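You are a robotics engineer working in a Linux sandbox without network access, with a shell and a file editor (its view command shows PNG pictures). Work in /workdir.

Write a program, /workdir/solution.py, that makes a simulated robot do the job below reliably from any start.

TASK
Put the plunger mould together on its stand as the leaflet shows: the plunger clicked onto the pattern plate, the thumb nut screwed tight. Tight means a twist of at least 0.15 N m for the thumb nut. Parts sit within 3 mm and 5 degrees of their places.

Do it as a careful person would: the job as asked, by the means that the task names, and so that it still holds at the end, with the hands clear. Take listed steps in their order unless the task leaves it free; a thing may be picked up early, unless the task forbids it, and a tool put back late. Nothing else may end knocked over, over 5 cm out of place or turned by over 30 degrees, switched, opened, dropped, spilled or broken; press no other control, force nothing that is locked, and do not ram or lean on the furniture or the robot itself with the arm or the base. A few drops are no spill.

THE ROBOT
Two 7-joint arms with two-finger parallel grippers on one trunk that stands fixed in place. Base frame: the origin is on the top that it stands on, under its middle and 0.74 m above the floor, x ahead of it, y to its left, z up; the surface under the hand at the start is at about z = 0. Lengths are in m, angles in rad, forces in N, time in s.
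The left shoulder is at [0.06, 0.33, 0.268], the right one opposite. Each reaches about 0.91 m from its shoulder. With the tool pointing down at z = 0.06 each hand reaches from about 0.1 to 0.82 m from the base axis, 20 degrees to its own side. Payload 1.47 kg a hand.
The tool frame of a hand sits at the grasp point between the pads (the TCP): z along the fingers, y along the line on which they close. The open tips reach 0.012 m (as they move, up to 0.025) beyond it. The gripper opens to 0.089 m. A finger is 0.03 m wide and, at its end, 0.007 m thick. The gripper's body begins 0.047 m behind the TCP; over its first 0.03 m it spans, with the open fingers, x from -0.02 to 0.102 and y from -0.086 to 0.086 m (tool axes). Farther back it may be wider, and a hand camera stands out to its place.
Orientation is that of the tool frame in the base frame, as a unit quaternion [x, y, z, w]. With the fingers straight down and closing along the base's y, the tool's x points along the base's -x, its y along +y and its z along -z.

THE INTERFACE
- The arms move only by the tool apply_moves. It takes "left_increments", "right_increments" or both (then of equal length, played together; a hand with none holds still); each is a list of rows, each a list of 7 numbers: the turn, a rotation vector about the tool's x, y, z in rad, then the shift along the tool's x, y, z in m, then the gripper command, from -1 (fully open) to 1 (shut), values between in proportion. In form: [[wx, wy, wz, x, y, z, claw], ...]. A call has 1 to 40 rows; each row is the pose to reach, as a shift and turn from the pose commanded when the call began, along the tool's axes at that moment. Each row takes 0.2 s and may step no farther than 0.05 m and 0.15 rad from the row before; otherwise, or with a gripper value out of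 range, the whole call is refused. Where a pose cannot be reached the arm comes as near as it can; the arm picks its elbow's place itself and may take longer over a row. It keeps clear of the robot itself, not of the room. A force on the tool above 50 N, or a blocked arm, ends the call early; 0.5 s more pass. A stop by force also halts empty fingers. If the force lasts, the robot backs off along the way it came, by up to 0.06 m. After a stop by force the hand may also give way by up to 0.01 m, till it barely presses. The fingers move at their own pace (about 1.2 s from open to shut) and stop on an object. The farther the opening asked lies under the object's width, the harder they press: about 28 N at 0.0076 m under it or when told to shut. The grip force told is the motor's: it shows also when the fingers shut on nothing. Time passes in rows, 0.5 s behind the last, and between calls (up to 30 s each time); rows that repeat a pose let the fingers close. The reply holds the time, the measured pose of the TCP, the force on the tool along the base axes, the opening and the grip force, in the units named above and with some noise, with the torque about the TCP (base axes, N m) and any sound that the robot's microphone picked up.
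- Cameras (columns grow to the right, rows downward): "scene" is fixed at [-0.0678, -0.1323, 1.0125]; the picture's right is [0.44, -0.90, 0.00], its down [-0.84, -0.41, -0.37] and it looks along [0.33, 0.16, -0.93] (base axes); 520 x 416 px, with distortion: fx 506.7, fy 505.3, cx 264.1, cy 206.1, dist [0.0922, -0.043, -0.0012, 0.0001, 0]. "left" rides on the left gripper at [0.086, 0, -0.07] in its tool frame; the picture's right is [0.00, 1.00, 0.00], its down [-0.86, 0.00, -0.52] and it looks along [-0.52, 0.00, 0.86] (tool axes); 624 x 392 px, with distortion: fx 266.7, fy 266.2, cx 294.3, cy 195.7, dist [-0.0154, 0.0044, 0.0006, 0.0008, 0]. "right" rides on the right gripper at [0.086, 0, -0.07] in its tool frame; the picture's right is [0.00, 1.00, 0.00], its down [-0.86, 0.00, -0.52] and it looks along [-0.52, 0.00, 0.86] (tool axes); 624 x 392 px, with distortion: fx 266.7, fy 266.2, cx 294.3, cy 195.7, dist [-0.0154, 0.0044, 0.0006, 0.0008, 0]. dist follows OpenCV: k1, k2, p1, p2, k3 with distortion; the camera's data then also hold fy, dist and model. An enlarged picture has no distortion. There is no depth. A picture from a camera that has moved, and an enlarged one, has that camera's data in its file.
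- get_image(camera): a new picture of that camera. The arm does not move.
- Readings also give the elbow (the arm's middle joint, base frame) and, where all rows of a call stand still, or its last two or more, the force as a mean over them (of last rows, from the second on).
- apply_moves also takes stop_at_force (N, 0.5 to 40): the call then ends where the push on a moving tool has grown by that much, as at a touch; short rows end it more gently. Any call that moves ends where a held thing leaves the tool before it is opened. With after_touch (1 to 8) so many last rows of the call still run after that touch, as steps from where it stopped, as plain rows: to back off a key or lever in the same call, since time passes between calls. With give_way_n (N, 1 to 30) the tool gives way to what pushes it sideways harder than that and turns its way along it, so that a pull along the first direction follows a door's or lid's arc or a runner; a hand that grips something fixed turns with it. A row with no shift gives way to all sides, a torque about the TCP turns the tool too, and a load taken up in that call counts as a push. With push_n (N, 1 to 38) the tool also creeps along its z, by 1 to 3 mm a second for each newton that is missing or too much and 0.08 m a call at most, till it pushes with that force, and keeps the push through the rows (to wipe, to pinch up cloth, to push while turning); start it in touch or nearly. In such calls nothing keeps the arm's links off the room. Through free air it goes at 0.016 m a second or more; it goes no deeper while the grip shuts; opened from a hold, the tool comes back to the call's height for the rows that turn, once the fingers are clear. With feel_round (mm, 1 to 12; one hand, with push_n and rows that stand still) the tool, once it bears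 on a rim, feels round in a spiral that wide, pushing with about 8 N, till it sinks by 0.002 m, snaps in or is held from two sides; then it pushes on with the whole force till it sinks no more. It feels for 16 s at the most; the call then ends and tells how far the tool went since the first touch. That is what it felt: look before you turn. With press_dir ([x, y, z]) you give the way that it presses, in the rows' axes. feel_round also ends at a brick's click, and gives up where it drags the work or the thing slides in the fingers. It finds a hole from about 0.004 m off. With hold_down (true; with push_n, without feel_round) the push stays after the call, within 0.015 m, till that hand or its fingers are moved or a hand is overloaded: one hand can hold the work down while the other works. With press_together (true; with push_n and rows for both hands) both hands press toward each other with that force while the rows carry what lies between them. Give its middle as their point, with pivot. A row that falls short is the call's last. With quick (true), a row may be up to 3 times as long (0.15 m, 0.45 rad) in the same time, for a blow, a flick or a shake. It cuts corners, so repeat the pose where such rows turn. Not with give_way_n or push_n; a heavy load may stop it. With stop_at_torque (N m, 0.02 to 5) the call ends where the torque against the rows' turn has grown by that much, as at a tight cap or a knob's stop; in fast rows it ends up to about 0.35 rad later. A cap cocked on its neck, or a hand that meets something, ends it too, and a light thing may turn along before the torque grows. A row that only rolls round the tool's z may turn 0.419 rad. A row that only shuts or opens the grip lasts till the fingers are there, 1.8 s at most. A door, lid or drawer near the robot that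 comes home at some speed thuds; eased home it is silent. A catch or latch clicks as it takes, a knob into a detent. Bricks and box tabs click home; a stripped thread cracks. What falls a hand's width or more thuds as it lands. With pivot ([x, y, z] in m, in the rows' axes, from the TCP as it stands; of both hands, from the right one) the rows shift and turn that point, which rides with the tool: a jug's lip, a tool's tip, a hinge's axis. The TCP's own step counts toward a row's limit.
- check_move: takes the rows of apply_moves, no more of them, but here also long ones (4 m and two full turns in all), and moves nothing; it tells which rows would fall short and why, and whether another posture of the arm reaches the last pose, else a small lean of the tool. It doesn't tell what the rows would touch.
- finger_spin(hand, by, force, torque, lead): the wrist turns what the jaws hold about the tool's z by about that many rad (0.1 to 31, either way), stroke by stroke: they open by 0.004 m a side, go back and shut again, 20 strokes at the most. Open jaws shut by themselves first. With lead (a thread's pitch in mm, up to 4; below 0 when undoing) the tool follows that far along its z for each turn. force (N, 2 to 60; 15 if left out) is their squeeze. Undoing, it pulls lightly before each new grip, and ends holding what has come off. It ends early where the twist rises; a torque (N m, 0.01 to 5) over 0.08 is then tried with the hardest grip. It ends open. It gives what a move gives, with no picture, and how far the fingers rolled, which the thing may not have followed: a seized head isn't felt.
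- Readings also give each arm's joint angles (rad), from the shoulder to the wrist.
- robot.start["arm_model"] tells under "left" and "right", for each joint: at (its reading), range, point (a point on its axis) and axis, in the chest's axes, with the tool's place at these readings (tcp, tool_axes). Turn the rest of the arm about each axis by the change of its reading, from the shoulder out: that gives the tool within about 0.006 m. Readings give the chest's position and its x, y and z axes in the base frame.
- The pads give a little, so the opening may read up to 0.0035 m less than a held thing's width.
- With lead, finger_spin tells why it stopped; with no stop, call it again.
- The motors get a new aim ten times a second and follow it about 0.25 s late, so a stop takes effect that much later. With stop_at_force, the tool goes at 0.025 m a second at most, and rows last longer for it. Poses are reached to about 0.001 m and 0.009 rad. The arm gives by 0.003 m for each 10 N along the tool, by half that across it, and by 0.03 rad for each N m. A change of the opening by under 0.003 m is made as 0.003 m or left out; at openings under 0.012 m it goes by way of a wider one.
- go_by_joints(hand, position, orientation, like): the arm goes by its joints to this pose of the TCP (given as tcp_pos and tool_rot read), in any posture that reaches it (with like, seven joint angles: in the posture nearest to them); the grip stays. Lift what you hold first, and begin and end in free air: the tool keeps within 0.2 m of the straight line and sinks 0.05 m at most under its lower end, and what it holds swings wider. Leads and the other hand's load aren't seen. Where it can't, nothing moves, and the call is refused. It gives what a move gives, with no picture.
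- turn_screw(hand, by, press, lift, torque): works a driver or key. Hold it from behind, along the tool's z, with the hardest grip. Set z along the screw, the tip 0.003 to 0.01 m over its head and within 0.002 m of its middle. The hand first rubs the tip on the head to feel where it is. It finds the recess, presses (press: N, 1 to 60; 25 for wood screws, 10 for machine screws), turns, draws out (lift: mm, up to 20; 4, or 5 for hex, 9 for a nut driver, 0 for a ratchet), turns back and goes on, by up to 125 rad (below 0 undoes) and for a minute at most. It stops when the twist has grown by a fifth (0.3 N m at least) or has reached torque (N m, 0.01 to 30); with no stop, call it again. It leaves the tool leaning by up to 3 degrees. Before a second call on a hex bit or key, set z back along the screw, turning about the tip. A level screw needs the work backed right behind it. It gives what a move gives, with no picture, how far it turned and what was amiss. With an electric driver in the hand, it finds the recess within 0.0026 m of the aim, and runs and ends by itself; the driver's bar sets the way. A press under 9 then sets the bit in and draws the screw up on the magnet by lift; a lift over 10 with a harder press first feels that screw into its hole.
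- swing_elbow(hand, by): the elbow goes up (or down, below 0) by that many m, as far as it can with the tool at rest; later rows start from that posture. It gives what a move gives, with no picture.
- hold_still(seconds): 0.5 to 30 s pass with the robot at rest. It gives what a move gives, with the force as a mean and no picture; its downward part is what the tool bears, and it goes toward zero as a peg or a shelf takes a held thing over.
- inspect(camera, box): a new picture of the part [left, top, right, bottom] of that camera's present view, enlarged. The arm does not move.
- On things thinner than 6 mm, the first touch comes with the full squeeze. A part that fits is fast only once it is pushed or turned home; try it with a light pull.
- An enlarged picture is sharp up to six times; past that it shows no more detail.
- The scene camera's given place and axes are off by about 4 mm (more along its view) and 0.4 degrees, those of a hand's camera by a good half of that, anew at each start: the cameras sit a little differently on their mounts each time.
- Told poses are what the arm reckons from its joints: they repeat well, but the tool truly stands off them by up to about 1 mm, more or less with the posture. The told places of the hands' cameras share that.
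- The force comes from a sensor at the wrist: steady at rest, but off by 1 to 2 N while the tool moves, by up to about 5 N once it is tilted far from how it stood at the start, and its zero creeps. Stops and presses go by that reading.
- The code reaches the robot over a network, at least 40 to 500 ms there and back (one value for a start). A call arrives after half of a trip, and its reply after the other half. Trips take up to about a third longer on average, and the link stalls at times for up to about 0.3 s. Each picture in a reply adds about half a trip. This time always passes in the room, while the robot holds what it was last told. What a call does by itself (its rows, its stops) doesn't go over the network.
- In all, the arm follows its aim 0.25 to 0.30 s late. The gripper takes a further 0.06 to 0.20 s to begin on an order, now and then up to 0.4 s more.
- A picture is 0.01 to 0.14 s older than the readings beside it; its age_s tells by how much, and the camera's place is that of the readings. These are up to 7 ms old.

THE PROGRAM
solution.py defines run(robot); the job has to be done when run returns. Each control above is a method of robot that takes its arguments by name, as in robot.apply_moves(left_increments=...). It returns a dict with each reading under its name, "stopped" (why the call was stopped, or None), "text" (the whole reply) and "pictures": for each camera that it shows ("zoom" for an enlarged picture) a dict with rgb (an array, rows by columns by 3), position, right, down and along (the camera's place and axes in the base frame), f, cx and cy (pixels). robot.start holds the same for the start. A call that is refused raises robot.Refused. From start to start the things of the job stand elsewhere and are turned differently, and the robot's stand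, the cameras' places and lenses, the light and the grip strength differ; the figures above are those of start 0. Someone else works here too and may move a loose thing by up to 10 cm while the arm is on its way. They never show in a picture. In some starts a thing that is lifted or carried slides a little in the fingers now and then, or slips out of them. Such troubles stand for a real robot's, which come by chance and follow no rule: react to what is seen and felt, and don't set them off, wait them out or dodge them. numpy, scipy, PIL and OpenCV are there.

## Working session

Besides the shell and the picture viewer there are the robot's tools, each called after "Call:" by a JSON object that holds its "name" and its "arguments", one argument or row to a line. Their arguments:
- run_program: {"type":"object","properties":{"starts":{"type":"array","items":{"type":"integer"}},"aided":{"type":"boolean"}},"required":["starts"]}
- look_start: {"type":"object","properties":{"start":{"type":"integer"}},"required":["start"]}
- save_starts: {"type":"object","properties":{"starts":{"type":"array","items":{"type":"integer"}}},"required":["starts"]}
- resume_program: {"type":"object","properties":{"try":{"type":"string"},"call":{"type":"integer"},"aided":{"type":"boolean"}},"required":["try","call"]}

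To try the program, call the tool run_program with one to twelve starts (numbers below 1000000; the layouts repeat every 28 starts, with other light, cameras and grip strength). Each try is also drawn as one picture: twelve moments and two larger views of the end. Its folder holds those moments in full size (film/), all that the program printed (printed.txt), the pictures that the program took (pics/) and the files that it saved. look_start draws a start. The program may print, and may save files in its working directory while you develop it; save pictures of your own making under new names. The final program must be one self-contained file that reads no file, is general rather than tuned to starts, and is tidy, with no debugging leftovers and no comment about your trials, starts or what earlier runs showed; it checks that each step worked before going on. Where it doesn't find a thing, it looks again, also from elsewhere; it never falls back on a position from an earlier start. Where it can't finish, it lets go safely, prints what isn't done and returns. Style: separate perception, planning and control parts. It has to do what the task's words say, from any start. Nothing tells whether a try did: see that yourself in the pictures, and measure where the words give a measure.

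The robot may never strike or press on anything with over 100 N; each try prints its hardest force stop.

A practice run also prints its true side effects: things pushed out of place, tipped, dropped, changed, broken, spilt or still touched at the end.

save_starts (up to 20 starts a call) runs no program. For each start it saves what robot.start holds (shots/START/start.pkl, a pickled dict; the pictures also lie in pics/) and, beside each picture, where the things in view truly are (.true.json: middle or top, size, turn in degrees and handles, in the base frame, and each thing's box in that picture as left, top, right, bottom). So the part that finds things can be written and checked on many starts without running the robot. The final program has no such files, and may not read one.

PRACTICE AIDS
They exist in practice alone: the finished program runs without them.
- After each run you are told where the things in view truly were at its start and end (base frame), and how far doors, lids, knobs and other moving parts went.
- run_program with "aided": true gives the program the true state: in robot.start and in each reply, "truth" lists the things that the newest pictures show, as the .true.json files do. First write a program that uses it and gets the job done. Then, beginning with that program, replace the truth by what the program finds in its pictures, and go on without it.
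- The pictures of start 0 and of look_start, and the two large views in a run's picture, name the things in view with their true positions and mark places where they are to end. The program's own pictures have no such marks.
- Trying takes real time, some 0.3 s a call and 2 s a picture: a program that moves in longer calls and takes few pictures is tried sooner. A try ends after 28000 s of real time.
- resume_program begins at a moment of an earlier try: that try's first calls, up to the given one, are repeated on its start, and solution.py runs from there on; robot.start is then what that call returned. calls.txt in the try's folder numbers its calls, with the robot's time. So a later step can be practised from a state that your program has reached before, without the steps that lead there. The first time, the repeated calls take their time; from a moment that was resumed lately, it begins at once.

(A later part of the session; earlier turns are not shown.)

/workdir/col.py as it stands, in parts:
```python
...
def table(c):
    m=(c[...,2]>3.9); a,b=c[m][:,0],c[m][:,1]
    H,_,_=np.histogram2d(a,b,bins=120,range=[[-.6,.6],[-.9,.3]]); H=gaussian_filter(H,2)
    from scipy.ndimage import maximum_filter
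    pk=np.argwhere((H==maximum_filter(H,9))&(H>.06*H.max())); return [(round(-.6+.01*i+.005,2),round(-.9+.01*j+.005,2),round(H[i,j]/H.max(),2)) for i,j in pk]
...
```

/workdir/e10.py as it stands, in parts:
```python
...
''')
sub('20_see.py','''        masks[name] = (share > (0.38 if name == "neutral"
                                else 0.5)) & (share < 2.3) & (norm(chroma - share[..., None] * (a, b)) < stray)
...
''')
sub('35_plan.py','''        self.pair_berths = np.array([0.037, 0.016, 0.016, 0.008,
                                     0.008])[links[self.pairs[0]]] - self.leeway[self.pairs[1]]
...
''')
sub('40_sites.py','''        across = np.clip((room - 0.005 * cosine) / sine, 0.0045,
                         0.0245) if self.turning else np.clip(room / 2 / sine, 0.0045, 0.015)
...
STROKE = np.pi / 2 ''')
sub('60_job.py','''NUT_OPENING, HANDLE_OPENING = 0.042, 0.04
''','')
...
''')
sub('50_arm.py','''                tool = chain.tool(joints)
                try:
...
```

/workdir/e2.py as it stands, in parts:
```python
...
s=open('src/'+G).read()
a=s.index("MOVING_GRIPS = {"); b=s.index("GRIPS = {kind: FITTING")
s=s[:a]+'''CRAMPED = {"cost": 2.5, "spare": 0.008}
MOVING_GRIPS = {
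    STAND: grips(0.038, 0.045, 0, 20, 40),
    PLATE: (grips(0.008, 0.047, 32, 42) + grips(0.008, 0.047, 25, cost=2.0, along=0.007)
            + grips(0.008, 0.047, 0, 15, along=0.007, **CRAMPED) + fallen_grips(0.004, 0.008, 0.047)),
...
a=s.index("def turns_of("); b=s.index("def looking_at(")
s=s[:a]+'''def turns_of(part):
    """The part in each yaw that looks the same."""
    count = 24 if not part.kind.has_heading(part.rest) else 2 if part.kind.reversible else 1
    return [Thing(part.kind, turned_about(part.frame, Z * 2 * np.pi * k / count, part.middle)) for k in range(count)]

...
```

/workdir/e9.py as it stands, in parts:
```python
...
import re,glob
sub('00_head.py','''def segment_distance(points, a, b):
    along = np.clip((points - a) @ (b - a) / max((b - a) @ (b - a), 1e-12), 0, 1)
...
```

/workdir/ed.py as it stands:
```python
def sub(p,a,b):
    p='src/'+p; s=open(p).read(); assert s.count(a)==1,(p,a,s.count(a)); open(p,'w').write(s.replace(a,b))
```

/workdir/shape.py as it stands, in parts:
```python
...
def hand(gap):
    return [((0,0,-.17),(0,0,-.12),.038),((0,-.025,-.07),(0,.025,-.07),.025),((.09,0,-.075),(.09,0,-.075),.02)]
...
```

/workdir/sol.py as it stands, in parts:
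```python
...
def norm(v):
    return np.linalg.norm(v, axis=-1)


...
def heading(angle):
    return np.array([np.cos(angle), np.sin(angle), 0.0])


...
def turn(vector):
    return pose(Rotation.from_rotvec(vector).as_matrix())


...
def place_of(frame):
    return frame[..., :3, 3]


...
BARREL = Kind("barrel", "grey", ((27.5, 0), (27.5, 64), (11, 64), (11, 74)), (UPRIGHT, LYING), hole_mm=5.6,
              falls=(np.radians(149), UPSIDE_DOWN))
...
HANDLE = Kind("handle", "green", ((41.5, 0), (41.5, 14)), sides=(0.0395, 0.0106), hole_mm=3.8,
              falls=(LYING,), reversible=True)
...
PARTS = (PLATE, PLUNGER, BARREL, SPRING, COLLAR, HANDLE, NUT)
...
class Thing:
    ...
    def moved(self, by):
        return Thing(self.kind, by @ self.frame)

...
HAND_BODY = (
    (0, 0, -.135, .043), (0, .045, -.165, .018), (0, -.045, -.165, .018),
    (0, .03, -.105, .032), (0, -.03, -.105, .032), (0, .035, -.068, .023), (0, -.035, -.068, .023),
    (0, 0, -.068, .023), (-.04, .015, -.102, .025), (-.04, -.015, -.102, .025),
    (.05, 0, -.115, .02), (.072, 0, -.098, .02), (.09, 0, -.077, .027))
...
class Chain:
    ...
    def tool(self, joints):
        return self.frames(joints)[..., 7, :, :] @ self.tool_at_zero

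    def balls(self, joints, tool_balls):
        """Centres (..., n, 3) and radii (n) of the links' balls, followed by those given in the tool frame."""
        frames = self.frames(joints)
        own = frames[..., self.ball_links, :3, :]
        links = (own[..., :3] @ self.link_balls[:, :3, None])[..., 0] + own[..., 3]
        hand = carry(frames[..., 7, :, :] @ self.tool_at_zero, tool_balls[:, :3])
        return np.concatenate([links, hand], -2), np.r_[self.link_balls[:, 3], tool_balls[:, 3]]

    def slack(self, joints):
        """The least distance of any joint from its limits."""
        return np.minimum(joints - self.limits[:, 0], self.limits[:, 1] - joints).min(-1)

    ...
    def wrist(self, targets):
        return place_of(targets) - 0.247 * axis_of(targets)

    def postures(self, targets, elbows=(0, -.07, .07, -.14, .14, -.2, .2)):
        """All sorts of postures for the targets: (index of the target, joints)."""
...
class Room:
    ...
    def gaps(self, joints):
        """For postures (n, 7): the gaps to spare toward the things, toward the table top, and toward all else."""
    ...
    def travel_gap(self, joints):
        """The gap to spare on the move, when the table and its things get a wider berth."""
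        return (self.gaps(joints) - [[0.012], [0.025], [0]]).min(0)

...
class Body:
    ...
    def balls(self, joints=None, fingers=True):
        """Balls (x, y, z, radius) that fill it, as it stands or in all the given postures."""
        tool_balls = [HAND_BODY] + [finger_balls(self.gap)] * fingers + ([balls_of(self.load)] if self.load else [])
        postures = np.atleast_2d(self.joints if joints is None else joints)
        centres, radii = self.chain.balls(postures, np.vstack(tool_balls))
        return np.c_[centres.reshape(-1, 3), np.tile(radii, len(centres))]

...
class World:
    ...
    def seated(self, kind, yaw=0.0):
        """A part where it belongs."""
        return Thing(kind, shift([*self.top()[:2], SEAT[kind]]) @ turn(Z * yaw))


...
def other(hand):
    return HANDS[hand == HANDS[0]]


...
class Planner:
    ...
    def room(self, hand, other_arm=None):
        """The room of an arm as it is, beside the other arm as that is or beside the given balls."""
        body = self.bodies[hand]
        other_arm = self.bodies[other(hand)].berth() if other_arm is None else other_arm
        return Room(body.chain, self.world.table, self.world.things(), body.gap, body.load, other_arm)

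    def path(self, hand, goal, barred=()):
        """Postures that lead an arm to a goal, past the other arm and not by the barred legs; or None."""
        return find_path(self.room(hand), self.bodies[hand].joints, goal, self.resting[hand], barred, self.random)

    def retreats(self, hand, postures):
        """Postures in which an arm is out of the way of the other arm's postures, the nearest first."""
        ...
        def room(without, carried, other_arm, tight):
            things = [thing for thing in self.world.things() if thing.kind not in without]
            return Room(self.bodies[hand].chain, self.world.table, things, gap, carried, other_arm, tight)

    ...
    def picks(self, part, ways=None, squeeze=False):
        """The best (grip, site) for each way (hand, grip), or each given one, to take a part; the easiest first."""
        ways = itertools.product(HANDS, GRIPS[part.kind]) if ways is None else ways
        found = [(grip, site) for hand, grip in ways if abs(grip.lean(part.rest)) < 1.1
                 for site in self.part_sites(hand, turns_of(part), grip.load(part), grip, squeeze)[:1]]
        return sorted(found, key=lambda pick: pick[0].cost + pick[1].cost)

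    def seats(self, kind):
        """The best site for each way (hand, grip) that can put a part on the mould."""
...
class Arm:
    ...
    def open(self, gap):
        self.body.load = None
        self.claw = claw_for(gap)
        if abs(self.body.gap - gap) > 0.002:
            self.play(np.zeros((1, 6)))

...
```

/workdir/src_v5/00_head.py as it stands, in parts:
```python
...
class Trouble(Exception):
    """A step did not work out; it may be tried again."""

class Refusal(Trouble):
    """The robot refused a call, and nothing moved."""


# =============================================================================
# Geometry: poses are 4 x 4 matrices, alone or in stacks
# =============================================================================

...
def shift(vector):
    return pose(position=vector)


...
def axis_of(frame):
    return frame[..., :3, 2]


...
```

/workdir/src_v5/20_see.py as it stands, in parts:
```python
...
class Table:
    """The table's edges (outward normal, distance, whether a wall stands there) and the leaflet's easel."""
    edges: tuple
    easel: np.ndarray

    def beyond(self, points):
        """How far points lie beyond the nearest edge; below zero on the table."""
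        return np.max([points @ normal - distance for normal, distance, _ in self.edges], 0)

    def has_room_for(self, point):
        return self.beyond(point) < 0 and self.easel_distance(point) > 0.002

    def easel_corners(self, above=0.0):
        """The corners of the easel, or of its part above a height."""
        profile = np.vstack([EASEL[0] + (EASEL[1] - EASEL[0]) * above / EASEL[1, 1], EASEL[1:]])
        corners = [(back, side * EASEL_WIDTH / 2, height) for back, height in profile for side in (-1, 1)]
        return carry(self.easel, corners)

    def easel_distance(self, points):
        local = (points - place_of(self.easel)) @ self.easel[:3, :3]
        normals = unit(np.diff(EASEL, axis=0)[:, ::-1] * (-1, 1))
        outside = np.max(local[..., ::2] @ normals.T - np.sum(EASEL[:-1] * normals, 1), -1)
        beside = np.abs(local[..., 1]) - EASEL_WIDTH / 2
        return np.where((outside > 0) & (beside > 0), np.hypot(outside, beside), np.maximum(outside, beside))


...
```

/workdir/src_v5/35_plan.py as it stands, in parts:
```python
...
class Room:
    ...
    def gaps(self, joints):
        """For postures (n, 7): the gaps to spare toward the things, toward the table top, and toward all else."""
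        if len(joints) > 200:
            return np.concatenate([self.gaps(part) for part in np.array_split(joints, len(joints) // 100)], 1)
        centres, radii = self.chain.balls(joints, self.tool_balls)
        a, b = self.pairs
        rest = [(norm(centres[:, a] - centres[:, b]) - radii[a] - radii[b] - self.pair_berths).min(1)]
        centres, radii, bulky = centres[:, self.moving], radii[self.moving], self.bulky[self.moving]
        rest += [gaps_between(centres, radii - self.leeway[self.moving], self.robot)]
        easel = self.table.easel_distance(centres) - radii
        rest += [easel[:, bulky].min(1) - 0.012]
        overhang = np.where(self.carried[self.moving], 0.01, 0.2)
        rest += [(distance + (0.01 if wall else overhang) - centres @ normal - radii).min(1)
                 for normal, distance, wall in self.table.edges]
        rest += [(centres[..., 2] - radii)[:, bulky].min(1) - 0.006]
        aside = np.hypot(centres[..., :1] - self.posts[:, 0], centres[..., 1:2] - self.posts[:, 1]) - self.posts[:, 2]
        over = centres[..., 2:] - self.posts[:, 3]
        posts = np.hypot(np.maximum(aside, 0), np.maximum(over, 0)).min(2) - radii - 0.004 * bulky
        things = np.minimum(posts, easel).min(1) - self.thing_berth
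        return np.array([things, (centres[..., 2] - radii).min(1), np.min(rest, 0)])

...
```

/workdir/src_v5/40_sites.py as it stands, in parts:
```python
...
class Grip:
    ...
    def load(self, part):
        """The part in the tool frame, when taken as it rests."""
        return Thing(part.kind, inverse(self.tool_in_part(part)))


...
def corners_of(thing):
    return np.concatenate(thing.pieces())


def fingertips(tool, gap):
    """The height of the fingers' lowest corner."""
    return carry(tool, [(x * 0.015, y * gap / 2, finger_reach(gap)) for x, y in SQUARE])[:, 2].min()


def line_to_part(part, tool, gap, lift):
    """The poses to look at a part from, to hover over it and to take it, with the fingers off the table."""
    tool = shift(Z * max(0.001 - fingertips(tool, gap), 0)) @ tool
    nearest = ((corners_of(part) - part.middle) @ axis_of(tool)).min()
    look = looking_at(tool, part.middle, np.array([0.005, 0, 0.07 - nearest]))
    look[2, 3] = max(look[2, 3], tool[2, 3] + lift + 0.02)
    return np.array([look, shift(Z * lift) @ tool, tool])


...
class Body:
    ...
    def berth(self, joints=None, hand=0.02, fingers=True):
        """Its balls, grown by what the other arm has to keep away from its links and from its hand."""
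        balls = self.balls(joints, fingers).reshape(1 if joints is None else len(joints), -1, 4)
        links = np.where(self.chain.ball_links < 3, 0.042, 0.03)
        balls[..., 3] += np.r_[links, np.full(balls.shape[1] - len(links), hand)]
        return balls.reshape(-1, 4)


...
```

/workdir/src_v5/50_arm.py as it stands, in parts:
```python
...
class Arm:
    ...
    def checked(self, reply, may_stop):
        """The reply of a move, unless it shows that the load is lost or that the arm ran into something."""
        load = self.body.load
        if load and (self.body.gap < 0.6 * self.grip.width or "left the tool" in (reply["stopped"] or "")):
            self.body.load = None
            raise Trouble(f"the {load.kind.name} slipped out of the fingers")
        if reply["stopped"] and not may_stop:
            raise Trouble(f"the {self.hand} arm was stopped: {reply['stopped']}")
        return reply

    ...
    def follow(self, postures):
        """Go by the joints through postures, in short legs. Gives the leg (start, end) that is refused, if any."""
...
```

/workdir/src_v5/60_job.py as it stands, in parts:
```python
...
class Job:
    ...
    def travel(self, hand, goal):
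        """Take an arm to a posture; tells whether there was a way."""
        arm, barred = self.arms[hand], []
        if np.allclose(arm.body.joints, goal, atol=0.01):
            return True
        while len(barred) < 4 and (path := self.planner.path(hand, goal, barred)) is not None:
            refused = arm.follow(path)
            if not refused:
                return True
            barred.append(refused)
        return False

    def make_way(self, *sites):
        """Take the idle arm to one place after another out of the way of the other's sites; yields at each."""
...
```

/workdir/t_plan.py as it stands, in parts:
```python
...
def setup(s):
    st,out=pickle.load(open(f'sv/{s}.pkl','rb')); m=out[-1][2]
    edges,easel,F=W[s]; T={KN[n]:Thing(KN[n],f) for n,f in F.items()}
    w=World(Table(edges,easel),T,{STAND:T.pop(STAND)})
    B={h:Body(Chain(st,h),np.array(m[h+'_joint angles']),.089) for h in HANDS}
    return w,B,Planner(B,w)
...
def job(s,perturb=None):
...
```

Call:
{"name": "run_program", "arguments": {
  "starts": [157,143],
  "aided": true
}}

```text
start 157: the program ran to its end; ended at 1078 s after 679 calls; force stops 0; side effects: none; picture: runs/047_start157/film.png
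truly, at the start (base frame, m): mould stand middle [0.148, 0.102, 0.026], turned 108.0 degrees; pattern plate middle [0.336, 0.153, 0.01], turned -119.0 degrees; mould barrel middle [0.329, -0.13, 0.037], turned -133.0 degrees; coil spring middle [0.331, -0.233, 0.023], turned 116.0 degrees; spring collar middle [0.176, -0.184, 0.005], turned -103.0 degrees; cross handle middle [0.377, -0.439, 0.007], turned 159.0 degrees; plunger middle [0.094, -0.103, 0.014], turned 36.0 degrees; thumb nut middle [0.224, -0.151, 0.01], turned -168.0 degrees; leaflet middle [0.612, -0.227, 0.133], turned -105.0 degrees; peg block middle [0.33, -0.31, 0.014], turned -90.0 degrees; sealed corn starch tub middle [0.65, -0.65, 0.064], turned -90.0 degrees
truly, at the end (base frame, m): mould stand middle [0.148, 0.102, 0.026], turned 108.0 degrees; mould barrel middle [0.147, 0.102, 0.051], turned -115.0 degrees; coil spring middle [0.147, 0.102, 0.111], turned 46.0 degrees; spring collar middle [0.147, 0.102, 0.138], turned -78.0 degrees; cross handle middle [0.147, 0.101, 0.151], turned -21.0 degrees; plunger middle [0.147, 0.101, 0.115], turned 160.0 degrees; thumb nut middle [0.147, 0.101, 0.167], turned 140.0 degrees; leaflet middle [0.612, -0.227, 0.133], turned -105.0 degrees; peg block middle [0.33, -0.31, 0.014], turned -90.0 degrees
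A step went wrong: the left arm was stopped: stopped (left hand): the arm was blocked; the commanded pose is now the measured one.
A step went wrong: the spring slipped out of the fingers.
A step went wrong: the spring slipped out of the fingers.
A step went wrong: the collar slipped out of the fingers.
FINAL yaw 1.0 nut z 0.158 last T ['25.', '22.', '21.', '25.', '40.']
The mould is put together and the thumb nut is tight.
refused 0 calls 679 t 1077.9 cpu 161

start 143: the program ran to its end; ended at 897 s after 544 calls; force stops 0; side effects: none; picture: runs/047_start143/film.png
truly, at the start (base frame, m): mould stand middle [0.095, 0.065, 0.026], turned -49.0 degrees; pattern plate middle [0.465, 0.365, 0.01], turned 132.0 degrees; mould barrel middle [0.399, 0.276, 0.037], turned -113.0 degrees; coil spring middle [0.267, 0.164, 0.008], turned -62.0 degrees; spring collar middle [0.483, 0.232, 0.005], turned 24.0 degrees; cross handle middle [0.317, 0.231, 0.007], turned -57.0 degrees; plunger middle [0.278, 0.38, 0.014], turned -80.0 degrees; thumb nut middle [0.157, 0.328, 0.01], turned -155.0 degrees; leaflet middle [0.553, 0.088, 0.133], turned -131.0 degrees; peg block middle [0.212, 0.155, 0.014], turned -155.0 degrees
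truly, at the end (base frame, m): mould stand middle [0.095, 0.065, 0.026], turned -49.0 degrees; mould barrel middle [0.095, 0.064, 0.051], turned 67.0 degrees; coil spring middle [0.095, 0.065, 0.111], turned 26.0 degrees; spring collar middle [0.094, 0.065, 0.138], turned -97.0 degrees; cross handle middle [0.094, 0.064, 0.151], turned -163.0 degrees; thumb nut middle [0.094, 0.064, 0.167], turned -128.0 degrees; leaflet middle [0.553, 0.088, 0.133], turned -131.0 degrees; peg block middle [0.212, 0.155, 0.014], turned -155.0 degrees
A step went wrong: the left arm falls short of a pose.
The mould is put together and the thumb nut is tight.
refused 2 calls 544 t 896.9 cpu 101
```

```bash
cd /workdir && grep -n -E "EDGES" runs/047_start157/log.txt | head -1; grep -B7 -A3 "blocked;.* Q" runs/047_start157/log.txt | cut -c1-420; echo; grep -E "REFUSED|TROUBLE" runs/047_start143/log.txt | cut -c1-300; n=$(grep -n "PLAN thumb" runs/047_start143/log.txt | head -1 | cut -d: -f1); tail -n +$n runs/047_start143/log.txt | grep -v "go_by" | head -40 | cut -c1-330
```

```text
12:[19 22] EDGES [(np.float64(90.0), np.float64(0.465), True), (np.float64(180.0), np.float64(0.065), False), (np.float64(-90.0), np.float64(0.82), False), (np.float64(-0.0), np.float64(0.785), True)]
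[136 232] r apply 3  p [147.7 105.7 246.1] F [ 0.4 -0.5  0.9] T [16. -1. -4.] g 54.7
[137 233] r apply 2 {'stop_at_force': 3.0} p [148.2 105.3 236.4] F [ 1.1 -0.7  1.1] T [ 20.   8. -10.] g 54.7
[138 242] r apply 40 {'stop_at_force': 3.0} p [148.9 105.8  76.5] F [ 0.3 -0.4  2. ] T [10. -2. -2.] g 54.7 stopped in row 40 (right hand): the force on the tool changed by as much as was asked; the commanded pose now lies on the row's line, as far along as 
[139 243] r apply 1  p [148.9 105.8  76.4] F [ 0.5 -0.3  1.7] T [15.  0. -4.] g 70.7
[140 245] r apply 9  p [147.9 105.5 245.2] F [ 0.5 -0.4  1.3] T [13.  2. -4.] g 70.7
[142 246] height barrel share 0.93 moved [-0.4  0.7 -0.2] tilt 0.2 err [-0.5 -0.3 -0.2] truetilt 0
[142 246] PLAN spring 0 right 0 1.0 0.2 final
[143 252] l go_by 0  p [-48.  125.8 450.7] F [0.2 0.5 0.2] T [-7.  3.  0.] g 25.6 dq 0.04 the left upper arm leant on something, up to 33 N stopped (left hand): the arm was blocked; the commanded pose is now the measured one Q [2.604, -0.759, -0.257, 1.983, -0.187, 1.892, -1.606] [2.64, -0.788, -0.246, 1.998, -0.184, 1.91, -1.6] [1.255, 0.332, 0.051, 1.553, 0.115, 1.758, 0.255]
[143 252] TROUBLE the left arm was stopped: stopped (left hand): the arm was blocked; the commanded pose is now the measured one
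[144 256] r go_by 0  p [370.7 -84.9 376.5] F [-0.1 -0.2  0.6] T [ 5. -2.  0.] g 70.7 dq 0.05
[145 258] r go_by 0  p [ 443.9 -363.1  360.9] F [-0.4  0.  -0.2] T [ 1. -5.  0.] g 70.7 dq 0.02

[88 161] TROUBLE the robot refused a call: it found no way there; nothing moved
[88 161] REFUSED go_by_joints the robot refused a call: it found no way there; nothing moved right [0.255, 0.016, 1.115, 2.243, -0.023, 1.173, 0.178] [0.028, 0.356, 1.595, 2.08, -0.323, 1.363, -1.086] [1.353, -0.419, 0.988, 2.279, 0.379, 1.136, 1.593]
[242 446] TROUBLE the left arm falls short of a pose
[254 464] TROUBLE the robot refused a call: it found no way there; nothing moved
[254 464] REFUSED go_by_joints the robot refused a call: it found no way there; nothing moved left [1.763, -0.283, -1.656, 2.546, -0.428, 1.349, -0.963] [1.85, 0.294, -1.468, 2.444, -0.203, 1.204, 0.542] [1.194, -0.653, -0.429, 2.587, -0.278, 1.175, 1.557]
[232 423] PLAN thumb nut 0 left -55t 3.0 1.3 [220.   20.    9.5]
[233 429] l apply 1  p [459.8 329.9 450.1] F [-0.1  0.1  0.3] T [-4. -2. -1.] g 42.0
[238 438] resting thumb nut share 0.97 moved [-2.1 -0.1  0.6] tilt 0.0 err [0.3 0.2 0.1] truetilt 0
[238 438] colour thumb nut 0.93
[239 441] l apply 4  p [171.2 328.1  69. ] F [-0.1  0.9  0.3] T [-10.  -6.  11.] g 42.0
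[240 444] l apply 10 {'stop_at_force': 3.0} p [172.3 328.2  29.3] F [-0.4  1.2  0.3] T [-12.  -9.  13.] g 42.0
[241 445] l apply 1  p [171.5 328.3  29.4] F [0.  1.  0.3] T [-11.  -4.  11.] g 27.2
[242 446] l apply 2  p [171.5 328.4  34.3] F [0.  1.1 0.2] T [-11.  -4.  12.] g 27.2 left hand out of reach, approached as far as the arm can: row 1 (row 1: the arm would meet the robot's body; short by 0.015 m and 0.0 rad) Q [1.689, -0.833, -1.864, 2.648, -0.628, 1.487, -2.491] [] [1.344, -0.227, 0.134, 2.332, 0.024, 1.035, -0.
[242 446] TROUBLE the left arm falls short of a pose
[243 447] l apply 2  p [171.6 328.2  34.3] F [-0.2  1.1 -0.1] T [-12.  -2.  12.] g 27.2 left hand out of reach, approached as far as the arm can: row 1 (row 1: the arm would meet the robot's body; short by 0.015 m and 0.0 rad) Q [1.689, -0.833, -1.864, 2.648, -0.628, 1.487, -2.491] [] [1.344, -0.227, 0.134, 2.332, 0.024, 1.035, 
[244 448] l apply 2  p [171.6 328.2  34.3] F [-0.1  1.1 -0.1] T [-13.  -3.  12.] g 27.2 left hand out of reach, approached as far as the arm can: row 1 (row 1: the arm would meet the robot's body; short by 0.015 m and 0.0 rad) Q [1.689, -0.833, -1.864, 2.648, -0.628, 1.487, -2.491] [] [1.344, -0.227, 0.134, 2.332, 0.024, 1.035, 
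[245 449] l apply 2  p [171.6 328.2  34.3] F [-0.2  1.1  0.1] T [-13.  -5.  12.] g 27.2 left hand out of reach, approached as far as the arm can: row 1 (row 1: the arm would meet the robot's body; short by 0.015 m and 0.0 rad) Q [1.689, -0.833, -1.864, 2.648, -0.628, 1.487, -2.491] [] [1.344, -0.227, 0.134, 2.332, 0.024, 1.035, 
[246 450] l apply 2  p [171.6 328.2  34.3] F [-0.1  1.   0.2] T [-11.  -6.  10.] g 27.2 left hand out of reach, approached as far as the arm can: row 1 (row 1: the arm would meet the robot's body; short by 0.015 m and 0.0 rad) Q [1.689, -0.833, -1.864, 2.648, -0.628, 1.487, -2.491] [] [1.344, -0.227, 0.134, 2.332, 0.024, 1.035, 
[247 451] l apply 2  p [171.6 328.2  34.3] F [-0.2  1.1  0. ] T [-12.  -4.  13.] g 27.2 left hand out of reach, approached as far as the arm can: row 1 (row 1: the arm would meet the robot's body; short by 0.015 m and 0.0 rad) Q [1.689, -0.833, -1.864, 2.648, -0.628, 1.487, -2.491] [] [1.344, -0.227, 0.134, 2.332, 0.024, 1.035, 
[248 452] l apply 2  p [171.6 328.2  34.3] F [0.  0.9 0.1] T [-11.  -3.  10.] g 27.2 left hand out of reach, approached as far as the arm can: row 1 (row 1: the arm would meet the robot's body; short by 0.015 m and 0.0 rad) Q [1.689, -0.833, -1.864, 2.648, -0.628, 1.487, -2.491] [] [1.344, -0.227, 0.134, 2.332, 0.024, 1.035, -0.
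[249 453] l apply 2  p [171.6 328.2  34.3] F [-0.1  1.1 -0.1] T [-13.  -3.  13.] g 27.2 left hand out of reach, approached as far as the arm can: row 1 (row 1: the arm would meet the robot's body; short by 0.015 m and 0.0 rad) Q [1.689, -0.833, -1.864, 2.648, -0.628, 1.487, -2.491] [] [1.344, -0.227, 0.134, 2.332, 0.024, 1.035, 
[250 454] l apply 2  p [171.6 328.2  34.3] F [-0.1  1.1 -0.1] T [-12.  -2.  12.] g 27.2 left hand out of reach, approached as far as the arm can: row 1 (row 1: the arm would meet the robot's body; short by 0.015 m and 0.0 rad) Q [1.689, -0.833, -1.864, 2.648, -0.628, 1.487, -2.491] [] [1.344, -0.227, 0.134, 2.332, 0.024, 1.035, 
[254 464] TROUBLE the robot refused a call: it found no way there; nothing moved
[259 473] held thumb nut share 0.93 moved [ 0.1  0.4 -1. ] tilt 0.4 err [ 0.2  0.6 -0.1] truetilt 0
[260 478] l apply 13 {'stop_at_force': 6.0} p [399.  305.5  69.2] F [0.4 0.  0.5] T [-8.  2.  3.] g 27.2
[261 481] l apply 12 {'stop_at_force': 3.0} p [399.8 305.4  35.1] F [0.3 0.5 0.5] T [-13.   3.   1.] g 27.2
[262 483] l apply 10 {'stop_at_force': 2.0} p [399.4 305.5  29.6] F [0.5 0.1 0.9] T [-9.  4.  4.] g 27.2 stopped in row 9 (left hand): the force on the tool changed by as much as was asked; the commanded pose now lies on the row's line, as far along as th
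[263 485] l apply 1  p [399.4 305.5  29.5] F [0.5 0.5 0.7] T [-14.   3.   4.] g 42.0
[264 486] l apply 3  p [398.3 305.2  70.4] F [0.1 0.1 0.6] T [-9.  0.  0.] g 42.0
[265 488] l apply 4  p [397.  247.4  89.7] F [0.4 0.5 0.5] T [-12.   2.   3.] g 42.0
[269 494] r apply 1  p [366.4 -72.8 320.2] F [ 0.3 -1.1 -0.5] T [16.  3. -2.] g 88.8
[276 505] l apply 1  p [362.  549.  360.4] F [0.1 0.1 0.1] T [-2.  1. -1.] g 88.8
[292 526] EDGES [(np.float64(45.0), np.float64(1.015), True), (np.float64(135.0), np.float64(0.315), False), (np.float64(-135.0), np.float64(0.269), False), (np.float64(-45.0), np.float64(0.534), True)]
[292 526] STOCK
[296 534] fallen thumb nut share 0.75 moved [ 0.1 -0.3 -0.1] tilt 0.1 err [ 0.1  0.7 -0.6] truetilt 0
[296 534] colour thumb nut 0.95
[296 534] PLAN thumb nut 0 left 0 0.3 0.8 final
[297 538] l apply 1  p [434.7 319.8  92. ] F [0.1 0.3 0.3] T [-6. -1.  0.] g 42.4
[300 541] resting thumb nut share 0.99 moved [ 0.1 -0.2 -0. ] tilt 0.1 err [ 0.2  0.4 -0.6] truetilt 0
[300 541] colour thumb nut 0.93
[301 543] l apply 2  p [399.6 320.   66.7] F [0.2 0.2 0.4] T [-4.  1. -2.] g 42.4
[302 546] l apply 10 {'stop_at_force': 3.0} p [400.4 318.7  26.7] F [0.2 0.2 0.2] T [-5.  1. -1.] g 42.4
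[303 547] l apply 1  p [400.2 318.7  26.7] F [0.2 0.2 0.3] T [-7.  2. -1.] g 26.7
[304 549] l apply 3  p [400.2 319.   66.4] F [0.3 0.3 0.1] T [-7.  4. -1.] g 26.7
[305 550] l apply 2  p [394.9 319.9  88.9] F [0.5 0.2 0. ] T [-5.  6. -2.] g 26.7
```

```bash
cd /workdir && grep -l "leant" runs/*/log.txt; grep -h -o "the [a-z ]* leant on[^Q]*N" runs/*/log.txt | sort | uniq -c; grep -c "meet the robot" runs/04[2-7]*/log.txt | grep -v ":0"; cat > q9.py <<'E'
from t_plan import *
w,B,P=setup(17); c=B['left'].chain
q=np.array([2.604, -0.759, -0.257, 1.983, -0.187, 1.892, -1.606])
ce,r=c.balls(q,np.array(HAND_BODY)); L=np.r_[c.ball_links,[7]*len(HAND_BODY)]
for i in np.argsort(-(ce[:,1]+r))[:6]: print(L[i],ce[i],r[i],ce[i,1]+r[i])
print(c.foot,[(e[0],e[1],e[2]) for e in w.table.edges])
w,B,P=setup(3); c=B['left'].chain
q=np.array([1.689, -0.833, -1.864, 2.648, -0.628, 1.487, -2.491]); B['left'].gap=.027
R=P.room('left'); ce,r=c.balls(q,R.tool_balls); a,b=R.pairs; L=np.r_[c.ball_links,[7]*len(R.tool_balls)]
g=norm(ce[a]-ce[b])-r[a]-r[b]
for i in np.argsort(g-R.pair_berths)[:6]: print(L[a[i]],L[b[i]],b[i]-len(c.ball_links),ce[a[i]],ce[b[i]],g[i],R.pair_berths[i])
print(R.gaps(q[None]).T, c.tool(q))
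E
python q9.py
```

```text
runs/047_start157/log.txt
      1 the left upper arm leant on something, up to 33 N
runs/043_start126/log.txt:1
runs/044_start115/log.txt:9
runs/047_start143/log.txt:9
2 [0.078 0.423 0.335] 0.047 0.46951308226669247
2 [0.061 0.412 0.313] 0.047 0.4589405340465284
3 [0.208 0.403 0.515] 0.047 0.4495452520453945
2 [0.043 0.401 0.291] 0.047 0.44836798582636445
3 [0.195 0.399 0.483] 0.047 0.4456737885900211
2 [0.111 0.395 0.349] 0.047 0.4422038232407504
[0.06 0.33 0.  ] [(array([0.006, 1.   , 0.   ]), np.float64(0.46756341815370095), np.True_), (array([-1.   ,  0.006,  0.   ]), np.float64(0.06083312311226075), np.False_), (array([-0.006, -1.   ,  0.   ]), np.float64(0.8176178146164796), np.False_), (array([ 1.   , -0.006,  0.   ]), np.float64(0.7835940710070303), np.True_)]
0 7 17 [0.06 0.33 0.03] [0.151 0.346 0.032] 0.0358659858525465 0.037
0 7 27 [0.06 0.33 0.03] [0.151 0.311 0.032] 0.03611676753087582 0.037
0 7 15 [0.06 0.33 0.03] [0.157 0.346 0.024] 0.04113578348978058 0.037
0 7 25 [0.06 0.33 0.03] [0.156 0.311 0.024] 0.041373132865568964 0.037
0 7 17 [0.06  0.33  0.073] [0.151 0.346 0.032] 0.044794987322971984 0.037
0 7 27 [0.06  0.33  0.073] [0.151 0.311 0.032] 0.044978904432820745 0.037
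[[-0.006  0.01  -0.001]] [[-0.578  0.009 -0.816  0.171]
 [ 0.007  1.     0.005  0.329]
 [ 0.816 -0.003 -0.578  0.035]
 [ 0.     0.     0.     1.   ]]
```

```bash
cd /workdir && cat > e11.py <<'E'
from ed import sub
sub('00_head.py','''class Refusal(Trouble):
    """The robot refused a call, and nothing moved."""
''','''class Refusal(Trouble):
    """The robot refused a call, and nothing moved."""


class Bump(Trouble):
    """An arm ran into something."""
''')
sub('20_see.py','''    edges: tuple
    easel: np.ndarray
''','''    edges: tuple
    easel: np.ndarray
    wall_berth: float = 0.015       # how far an arm keeps from the walls
''')
sub('35_plan.py','''        overhang = np.where(self.carried[self.moving], 0.01, 0.2)
        rest += [(distance + (0.01 if wall else overhang) - centres @ normal - radii).min(1)
                 for normal, distance, wall in self.table.edges]
''','''        overhang, berth = np.where(self.carried[self.moving], 0.01, 0.2), self.table.wall_berth * bulky
        rest += [(distance + (-berth if wall else overhang) - centres @ normal - radii).min(1)
                 for normal, distance, wall in self.table.edges]
''')
sub('50_arm.py','''            raise Trouble(f"the {self.hand} arm was stopped: {reply['stopped']}")''','''            raise Bump(f"the {self.hand} arm was {reply['stopped']}")''')
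sub('60_job.py','''            refused = arm.follow(path)
            if not refused:
''','''            try:
                refused = arm.follow(path)
            except Bump:
                self.world.table = replace(self.world.table, wall_berth=self.world.table.wall_berth + 0.01)
                raise
            if not refused:
''')
sub('60_job.py','''        """Take an arm to a posture; tells whether there was a way."""''','''        """Take an arm to a posture; tells whether there was a way. After a bump the walls get a wider berth."""''')
sub('40_sites.py','''    """The poses to look at a part from, to hover over it and to take it, with the fingers off the table."""
    tool = shift(Z * max(0.001 - fingertips(tool, gap), 0)) @ tool
''','''    """The poses to look at a part from, to hover over it and to take it, with the fingers off the table.

    Over a part on the table, a hand that leans hovers a little back from it.
    """
    tool = shift(Z * max(0.001 - fingertips(tool, gap), 0)) @ tool
    back = axis_of(tool) * (-0.018, -0.018, 0) * (corners_of(part)[:, 2].min() < 0.01)
''')
sub('40_sites.py','''    return np.array([look, shift(Z * lift) @ tool, tool])''','''    return np.array([look, shift(Z * lift + back) @ tool, tool])''')
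E
python e11.py; python build.py; grep -n "line_to_part" src/*.py | cut -c1-170; python - <<'E'
import cv2,numpy as np,glob
fs=sorted(glob.glob('runs/045_start143/pics/*_zoom.png'),key=lambda f:int(f.split('/')[-1].split('_')[0]))
ns=[int(f.split('/')[-1].split('_')[0]) for f in fs]; print(ns[-24:])
sel=[f for f,n in zip(fs,ns) if 255<n<470][:8]
T=[]
for f in sel:
    im=cv2.imread(f); h,w=im.shape[:2]; s=min(300/w,230/h); im=cv2.resize(im,None,fx=s,fy=s); t=np.zeros((230,300,3),np.uint8); t[:im.shape[0],:im.shape[1]]=im[:230,:300]; cv2.putText(t,f.split('/')[-1][:3],(4,18),0,.6,(0,255,255),2); T.append(t)
while len(T)%4: T.append(0*T[0])
cv2.imwrite('v/a.png',np.vstack([np.hstack(T[i:i+4]) for i in range(0,len(T),4)]))
E
```

```text
src/40_sites.py:165:def line_to_part(part, tool, gap, lift):
src/40_sites.py:186:    tool, body = line_to_part(there, there.frame @ inverse(load.frame), grip.width, 0)[-1], np.array(HAND_BODY)
src/40_sites.py:408:        lines = [line_to_part(part, part.frame @ inverse(load.frame), grip.width, self.world.lift(part))
src/40_sites.py:555:        lines = [line_to_part(nut, nut.frame @ grip.tool_in_part(nut), grip.width, 0.03) for nut in nuts]
src/60_job.py:267:        look, hover, bottom = line_to_part(part, tool, grip.width, world.lift(part))
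src/60_job.py:281:        look, hover, bottom = line_to_part(site.part, tool, arm.grip.width, self.world.lift(site.part))
[260, 269, 279, 323, 336, 368, 402, 444, 454, 465, 473, 483, 484, 485, 497, 503, 504, 505, 517, 518, 524, 531, 703, 704]
```

View /workdir/v/a.png

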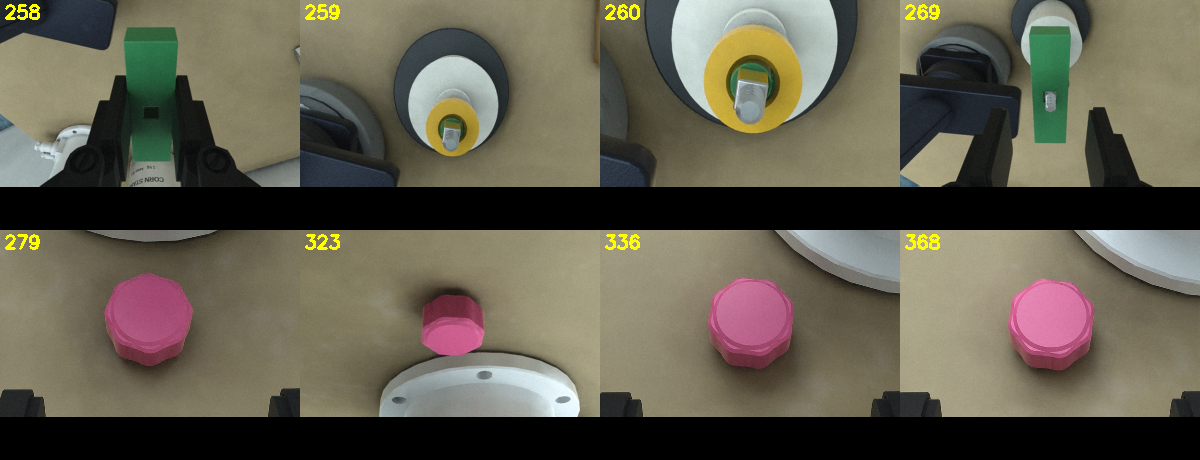

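```bash
cd /workdir && python - <<'E'
from ed import sub
sub('40_sites.py','''    back = axis_of(tool) * (-0.018, -0.018, 0) * (corners_of(part)[:, 2].min() < 0.01)
    nearest = ((corners_of(part) - part.middle) @ axis_of(tool)).min()
''','''    corners = corners_of(part)
    back = axis_of(tool) * (-0.018, -0.018, 0) * (corners[:, 2].min() < 0.01)
    nearest = ((corners - part.middle) @ axis_of(tool)).min()
''')
E
python build.py; export OMP_NUM_THREADS=1 OPENBLAS_NUM_THREADS=1; python - <<'E'
from dev import *
W=pickle.load(open('worlds.pkl','rb'))
print([(s,round(min([d-n@np.array([.06,y,0]) for n,d,w in W[s][0] if w for y in(.33,-.33)]+[9]),2)) for s in range(28)])
E
(python t_plan.py 17 3 0 2 4 6 8 10 12 14 16 18 20 22 > o1.txt 2>&1 &  python t_plan.py 1 5 7 9 11 13 15 19 21 23 24 25 26 27 > o2.txt 2>&1; wait)
```

```text
[(0, np.float64(0.23)), (1, np.float64(0.19)), (2, np.float64(0.38)), (3, np.float64(0.27)), (4, np.float64(0.13)), (5, np.float64(0.14)), (6, np.float64(0.26)), (7, np.float64(0.31)), (8, np.float64(0.26)), (9, np.float64(0.26)), (10, np.float64(0.39)), (11, np.float64(0.33)), (12, np.float64(0.34)), (13, np.float64(0.28)), (14, np.float64(0.14)), (15, np.float64(0.34)), (16, np.float64(0.26)), (17, np.float64(0.14)), (18, np.float64(0.23)), (19, np.float64(0.26)), (20, np.float64(0.29)), (21, np.float64(0.54)), (22, np.float64(0.13)), (23, np.float64(0.38)), (24, np.float64(0.33)), (25, np.float64(0.26)), (26, np.float64(0.17)), (27, np.float64(0.31))]
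Still running in the background as job /tmp/bash_jobs.1000/6e785a4a922a (pid 11602).
```

```bash
cd /workdir && cat o1.txt o2.txt | sort -n | python -c "
import sys,re
for l in sys.stdin:
    items=l.split()
    bad=[x for x in items[1:] if 'NOPATH' in x or '!!' in x or 'x' in x.split(';')[-1] and ';' in x or 'STAND' in x or any(float(v)>3.2 for v in re.findall(r'[(,](\d+\.\d)',x))]
    print(items[0],len(items)-3,'moves',' '.join(bad),items[-1], '!!' in l and l or '')
"
```

```text
0: 8 moves  46s 
1: 9 moves  48s 
2:* 10 moves >L25(5.2,0.8;2/w2) 88s 
3: 10 moves platL0(0.2,3.8;2/2) 57s 
4: 9 moves handR20(10.4,0.5;w3/w5) 57s 
5: 10 moves  50s 
6: 9 moves >L0(0.3,0.2;xw2/2) 45s 
7: 10 moves plunL80(0.8,0.3;xw2/2) 67s 
8: 10 moves  47s 
9: 13 moves STANDr20(2.2)[ 98s 
10: 9 moves  71s 
11: 8 moves  63s 
12: 8 moves  59s 
13: 11 moves  62s 
14: 10 moves  62s 
15: 8 moves  50s 
16: 9 moves >L0(0.2,0.1;xw3/2) 46s 
17: 9 moves barrR30(0.2,0.3;2/NOPATH) 38s 
18: 10 moves handR0(1.2,0.2;2/xxw2) 63s 
19: 9 moves spriL-60(3.4,0.9;w2/2) 61s 
20: 8 moves  46s 
21: 14 moves STANDr20(1.1)[ plunL47(7.8,2.5;3/2) barrL30(4.1,0.6;2/2) 141s 
22: 9 moves handR-40(3.6,0.4;w3/w2) 51s 
23: 9 moves  49s 
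24: 9 moves  57s 
25: 9 moves handL15(0.3,0.3;xw4/2) >R0(1.6,0.3;xw2/w2) 52s 
26: 8 moves  50s 
27: 9 moves  31s 
```

```bash
cd /workdir && export OMP_NUM_THREADS=1 OPENBLAS_NUM_THREADS=1; grep -h -E "^(4|17):" o1.txt o2.txt; cat > q9.py <<'E'
from t_plan import *
import t_plan
g0=t_plan.goto
def goto(P,B,site):
    o=other(site.hand)
    if site.part.kind is BARREL and site.part.frame[2,3]>0.01:
        print('other at',B[o].joints,place_of(B[o].chain.tool(B[o].joints)))
        for g in P.retreats(o,site.postures):
            print(' retreat',g,place_of(B[o].chain.tool(g)),P.room(o,B[site.hand].berth(site.postures)).gaps(g[None]).T, P.path(o,g) is not None)
    return g0(P,B,site)
t_plan.goto=goto
t_plan.job(17)
E
python q9.py > o1.txt 2>&1 & cat > q10.py <<'E'
from t_plan import *
for berth in (-0.01,0.005,0.01,0.015):
    w,B,P=setup(4); w.table=replace(w.table,wall_berth=berth)
    for k in PARTS[:5]: w.loose.pop(k); w.mould[k]=w.seated(k)
    print(berth,[(g.slant,g.along,g.lengthwise,s.hand[0],round(g.cost+s.cost,1)) for g,s in P.picks(w.loose[HANDLE])[:5]])
E
python q10.py; wait; cat o1.txt
```

```text
17: platR0(0.4,0.4;w2/2) plunL102(1.7,0.3;w3/2) >L47(1.3,2.4;2/2) >R0(0.2,0.2;w2/w2) barrR30(0.2,0.3;2/NOPATH) spriR0(1.0,0.2;3/w2) collL-12(0.4,0.7;w2/2) handR0(0.5,0.2;2/w2) nutR0(1.7,0.1;2/w2) holdL75d(0.7,1.4;w7/w2,4) 38s
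4: platL22(1.4,0.1;2/2) plunL47(1.3,2.3;3/4) >L0(0.3,0.2;2/w2) barrL30(0.1,0.2;3/2) spriL15(0.2,0.1;2/2) collL0(0.3,0.1;3/w4) handR20(10.4,0.5;w3/w5) >L0(0.3,0.4;w2/w3) nutR0(0.4,0.7;w2/w3) holdL75d(0.7,0.7;2/w2,2) 57s
-0.01 [(20, 0.028, False, 'r', np.float64(11.6))]
0.005 [(20, 0.028, False, 'r', np.float64(11.6))]
0.01 [(20, 0.028, False, 'r', np.float64(11.6))]
0.015 [(20, 0.028, False, 'r', np.float64(11.6))]
other at [-0.236 -0.689  0.413  2.316  0.259  1.475  1.6  ] [0.342 0.227 0.32 ]
17: platR0(0.4,0.4;w2/2) plunL102(1.7,0.3;w3/2) >L47(1.3,2.4;2/2) >R0(0.2,0.2;w2/w2) barrR30(0.2,0.3;2/NOPATH) spriR0(1.0,0.2;3/w2) collL-12(0.4,0.7;w2/2) handR0(0.5,0.2;2/w2) nutR0(1.7,0.1;2/w2) holdL75d(0.7,1.4;w7/w2,4) 45s
```

```bash
cd /workdir && export OMP_NUM_THREADS=1 OPENBLAS_NUM_THREADS=1; cat > q9.py <<'E'
from t_plan import *
import t_plan
g0=t_plan.goto
def goto(P,B,site):
    o=other(site.hand)
    if site.part.kind is BARREL and site.part.frame[2,3]>0.01:
        ch=B[o].chain; print('site',site.poses[-1],'wrist',B[site.hand].chain.wrist(site.poses))
        meta=[(reach,b,h) for reach in (0.15,0.22,0.3,0.4,0.5,0.6) for b in np.arange(-160,161,10) for h in (0.22,0.32,0.45,0.6)]
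        spots=[shift(ch.foot+r*heading(np.radians(b))+h*Z)@turn(Z*np.radians(b))@turn(Y*np.pi) for r,b,h in meta]
        i,q=ch.postures(np.array(spots),(0,-.1,.1,-.2,.2)); k=ch.slack(q)>.15; i,q=i[k],q[k]
        for roll in (1.6,0):
            q[:,6]=roll
            g=P.room(o,B[site.hand].berth(site.postures)).travel_gap(q)
            print(len(q),(g>0).sum())
            for j in np.argsort(-g)[:6]: print(meta[i[j]],q[j],round(g[j],3))
        q0=np.zeros((1,7)); q0[0,3]=1; 
        for k in (BARREL,):
            for (h,g),s in P.seats(k).items(): print(h,g.slant,round(s.cost,1),len(list(P.retreats(other(h),s.postures))))
        sys.exit()
    return g0(P,B,site)
t_plan.goto=goto
t_plan.job(17)
E
python q9.py
```

```text
site [[ 0.433  0.866 -0.25   0.149]
 [ 0.75  -0.5   -0.433  0.107]
 [-0.5    0.    -0.866  0.077]
 [ 0.     0.     0.     1.   ]] wrist [[0.21  0.213 0.51 ]
 [0.211 0.214 0.459]
 [0.211 0.214 0.291]]
2424 9
(0.22, np.int64(-80), 0.6) [ 0.255 -0.499  0.468  1.187  0.319  2.382  1.6  ] 0.018
(0.22, np.int64(-90), 0.6) [ 0.43  -0.499  0.468  1.187  0.319  2.382  1.6  ] 0.015
(0.22, np.int64(-110), 0.6) [ 0.099 -0.688  0.489  1.121  0.583  2.569  1.6  ] 0.009
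(0.15, np.int64(-100), 0.6) [ 0.095 -0.738  0.313  1.235  0.401  2.583  1.6  ] 0.009
(0.22, np.int64(-100), 0.6) [ 0.604 -0.499  0.468  1.187  0.319  2.382  1.6  ] 0.007
(0.22, np.int64(-120), 0.6) [ 0.274 -0.688  0.489  1.121  0.583  2.569  1.6  ] 0.002
2424 11
(0.22, np.int64(-90), 0.6) [ 0.43  -0.499  0.468  1.187  0.319  2.382  0.   ] 0.015
(0.22, np.int64(-80), 0.6) [ 0.255 -0.499  0.468  1.187  0.319  2.382  0.   ] 0.012
(0.15, np.int64(-100), 0.6) [ 0.095 -0.738  0.313  1.235  0.401  2.583  0.   ] 0.009
(0.22, np.int64(-100), 0.6) [ 0.604 -0.499  0.468  1.187  0.319  2.382  0.   ] 0.007
(0.3, np.int64(-100), 0.45) [ 0.322 -0.871  0.657  1.813  0.546  2.019  0.   ] 0.004
(0.4, np.int64(-130), 0.22) [ 1.198 -0.412  0.97   2.285  0.375  1.128  0.   ] 0.003
left 30 0.5 6
left -30 1.7 6
right 30 0.3 0
right -30 0.3 5
```

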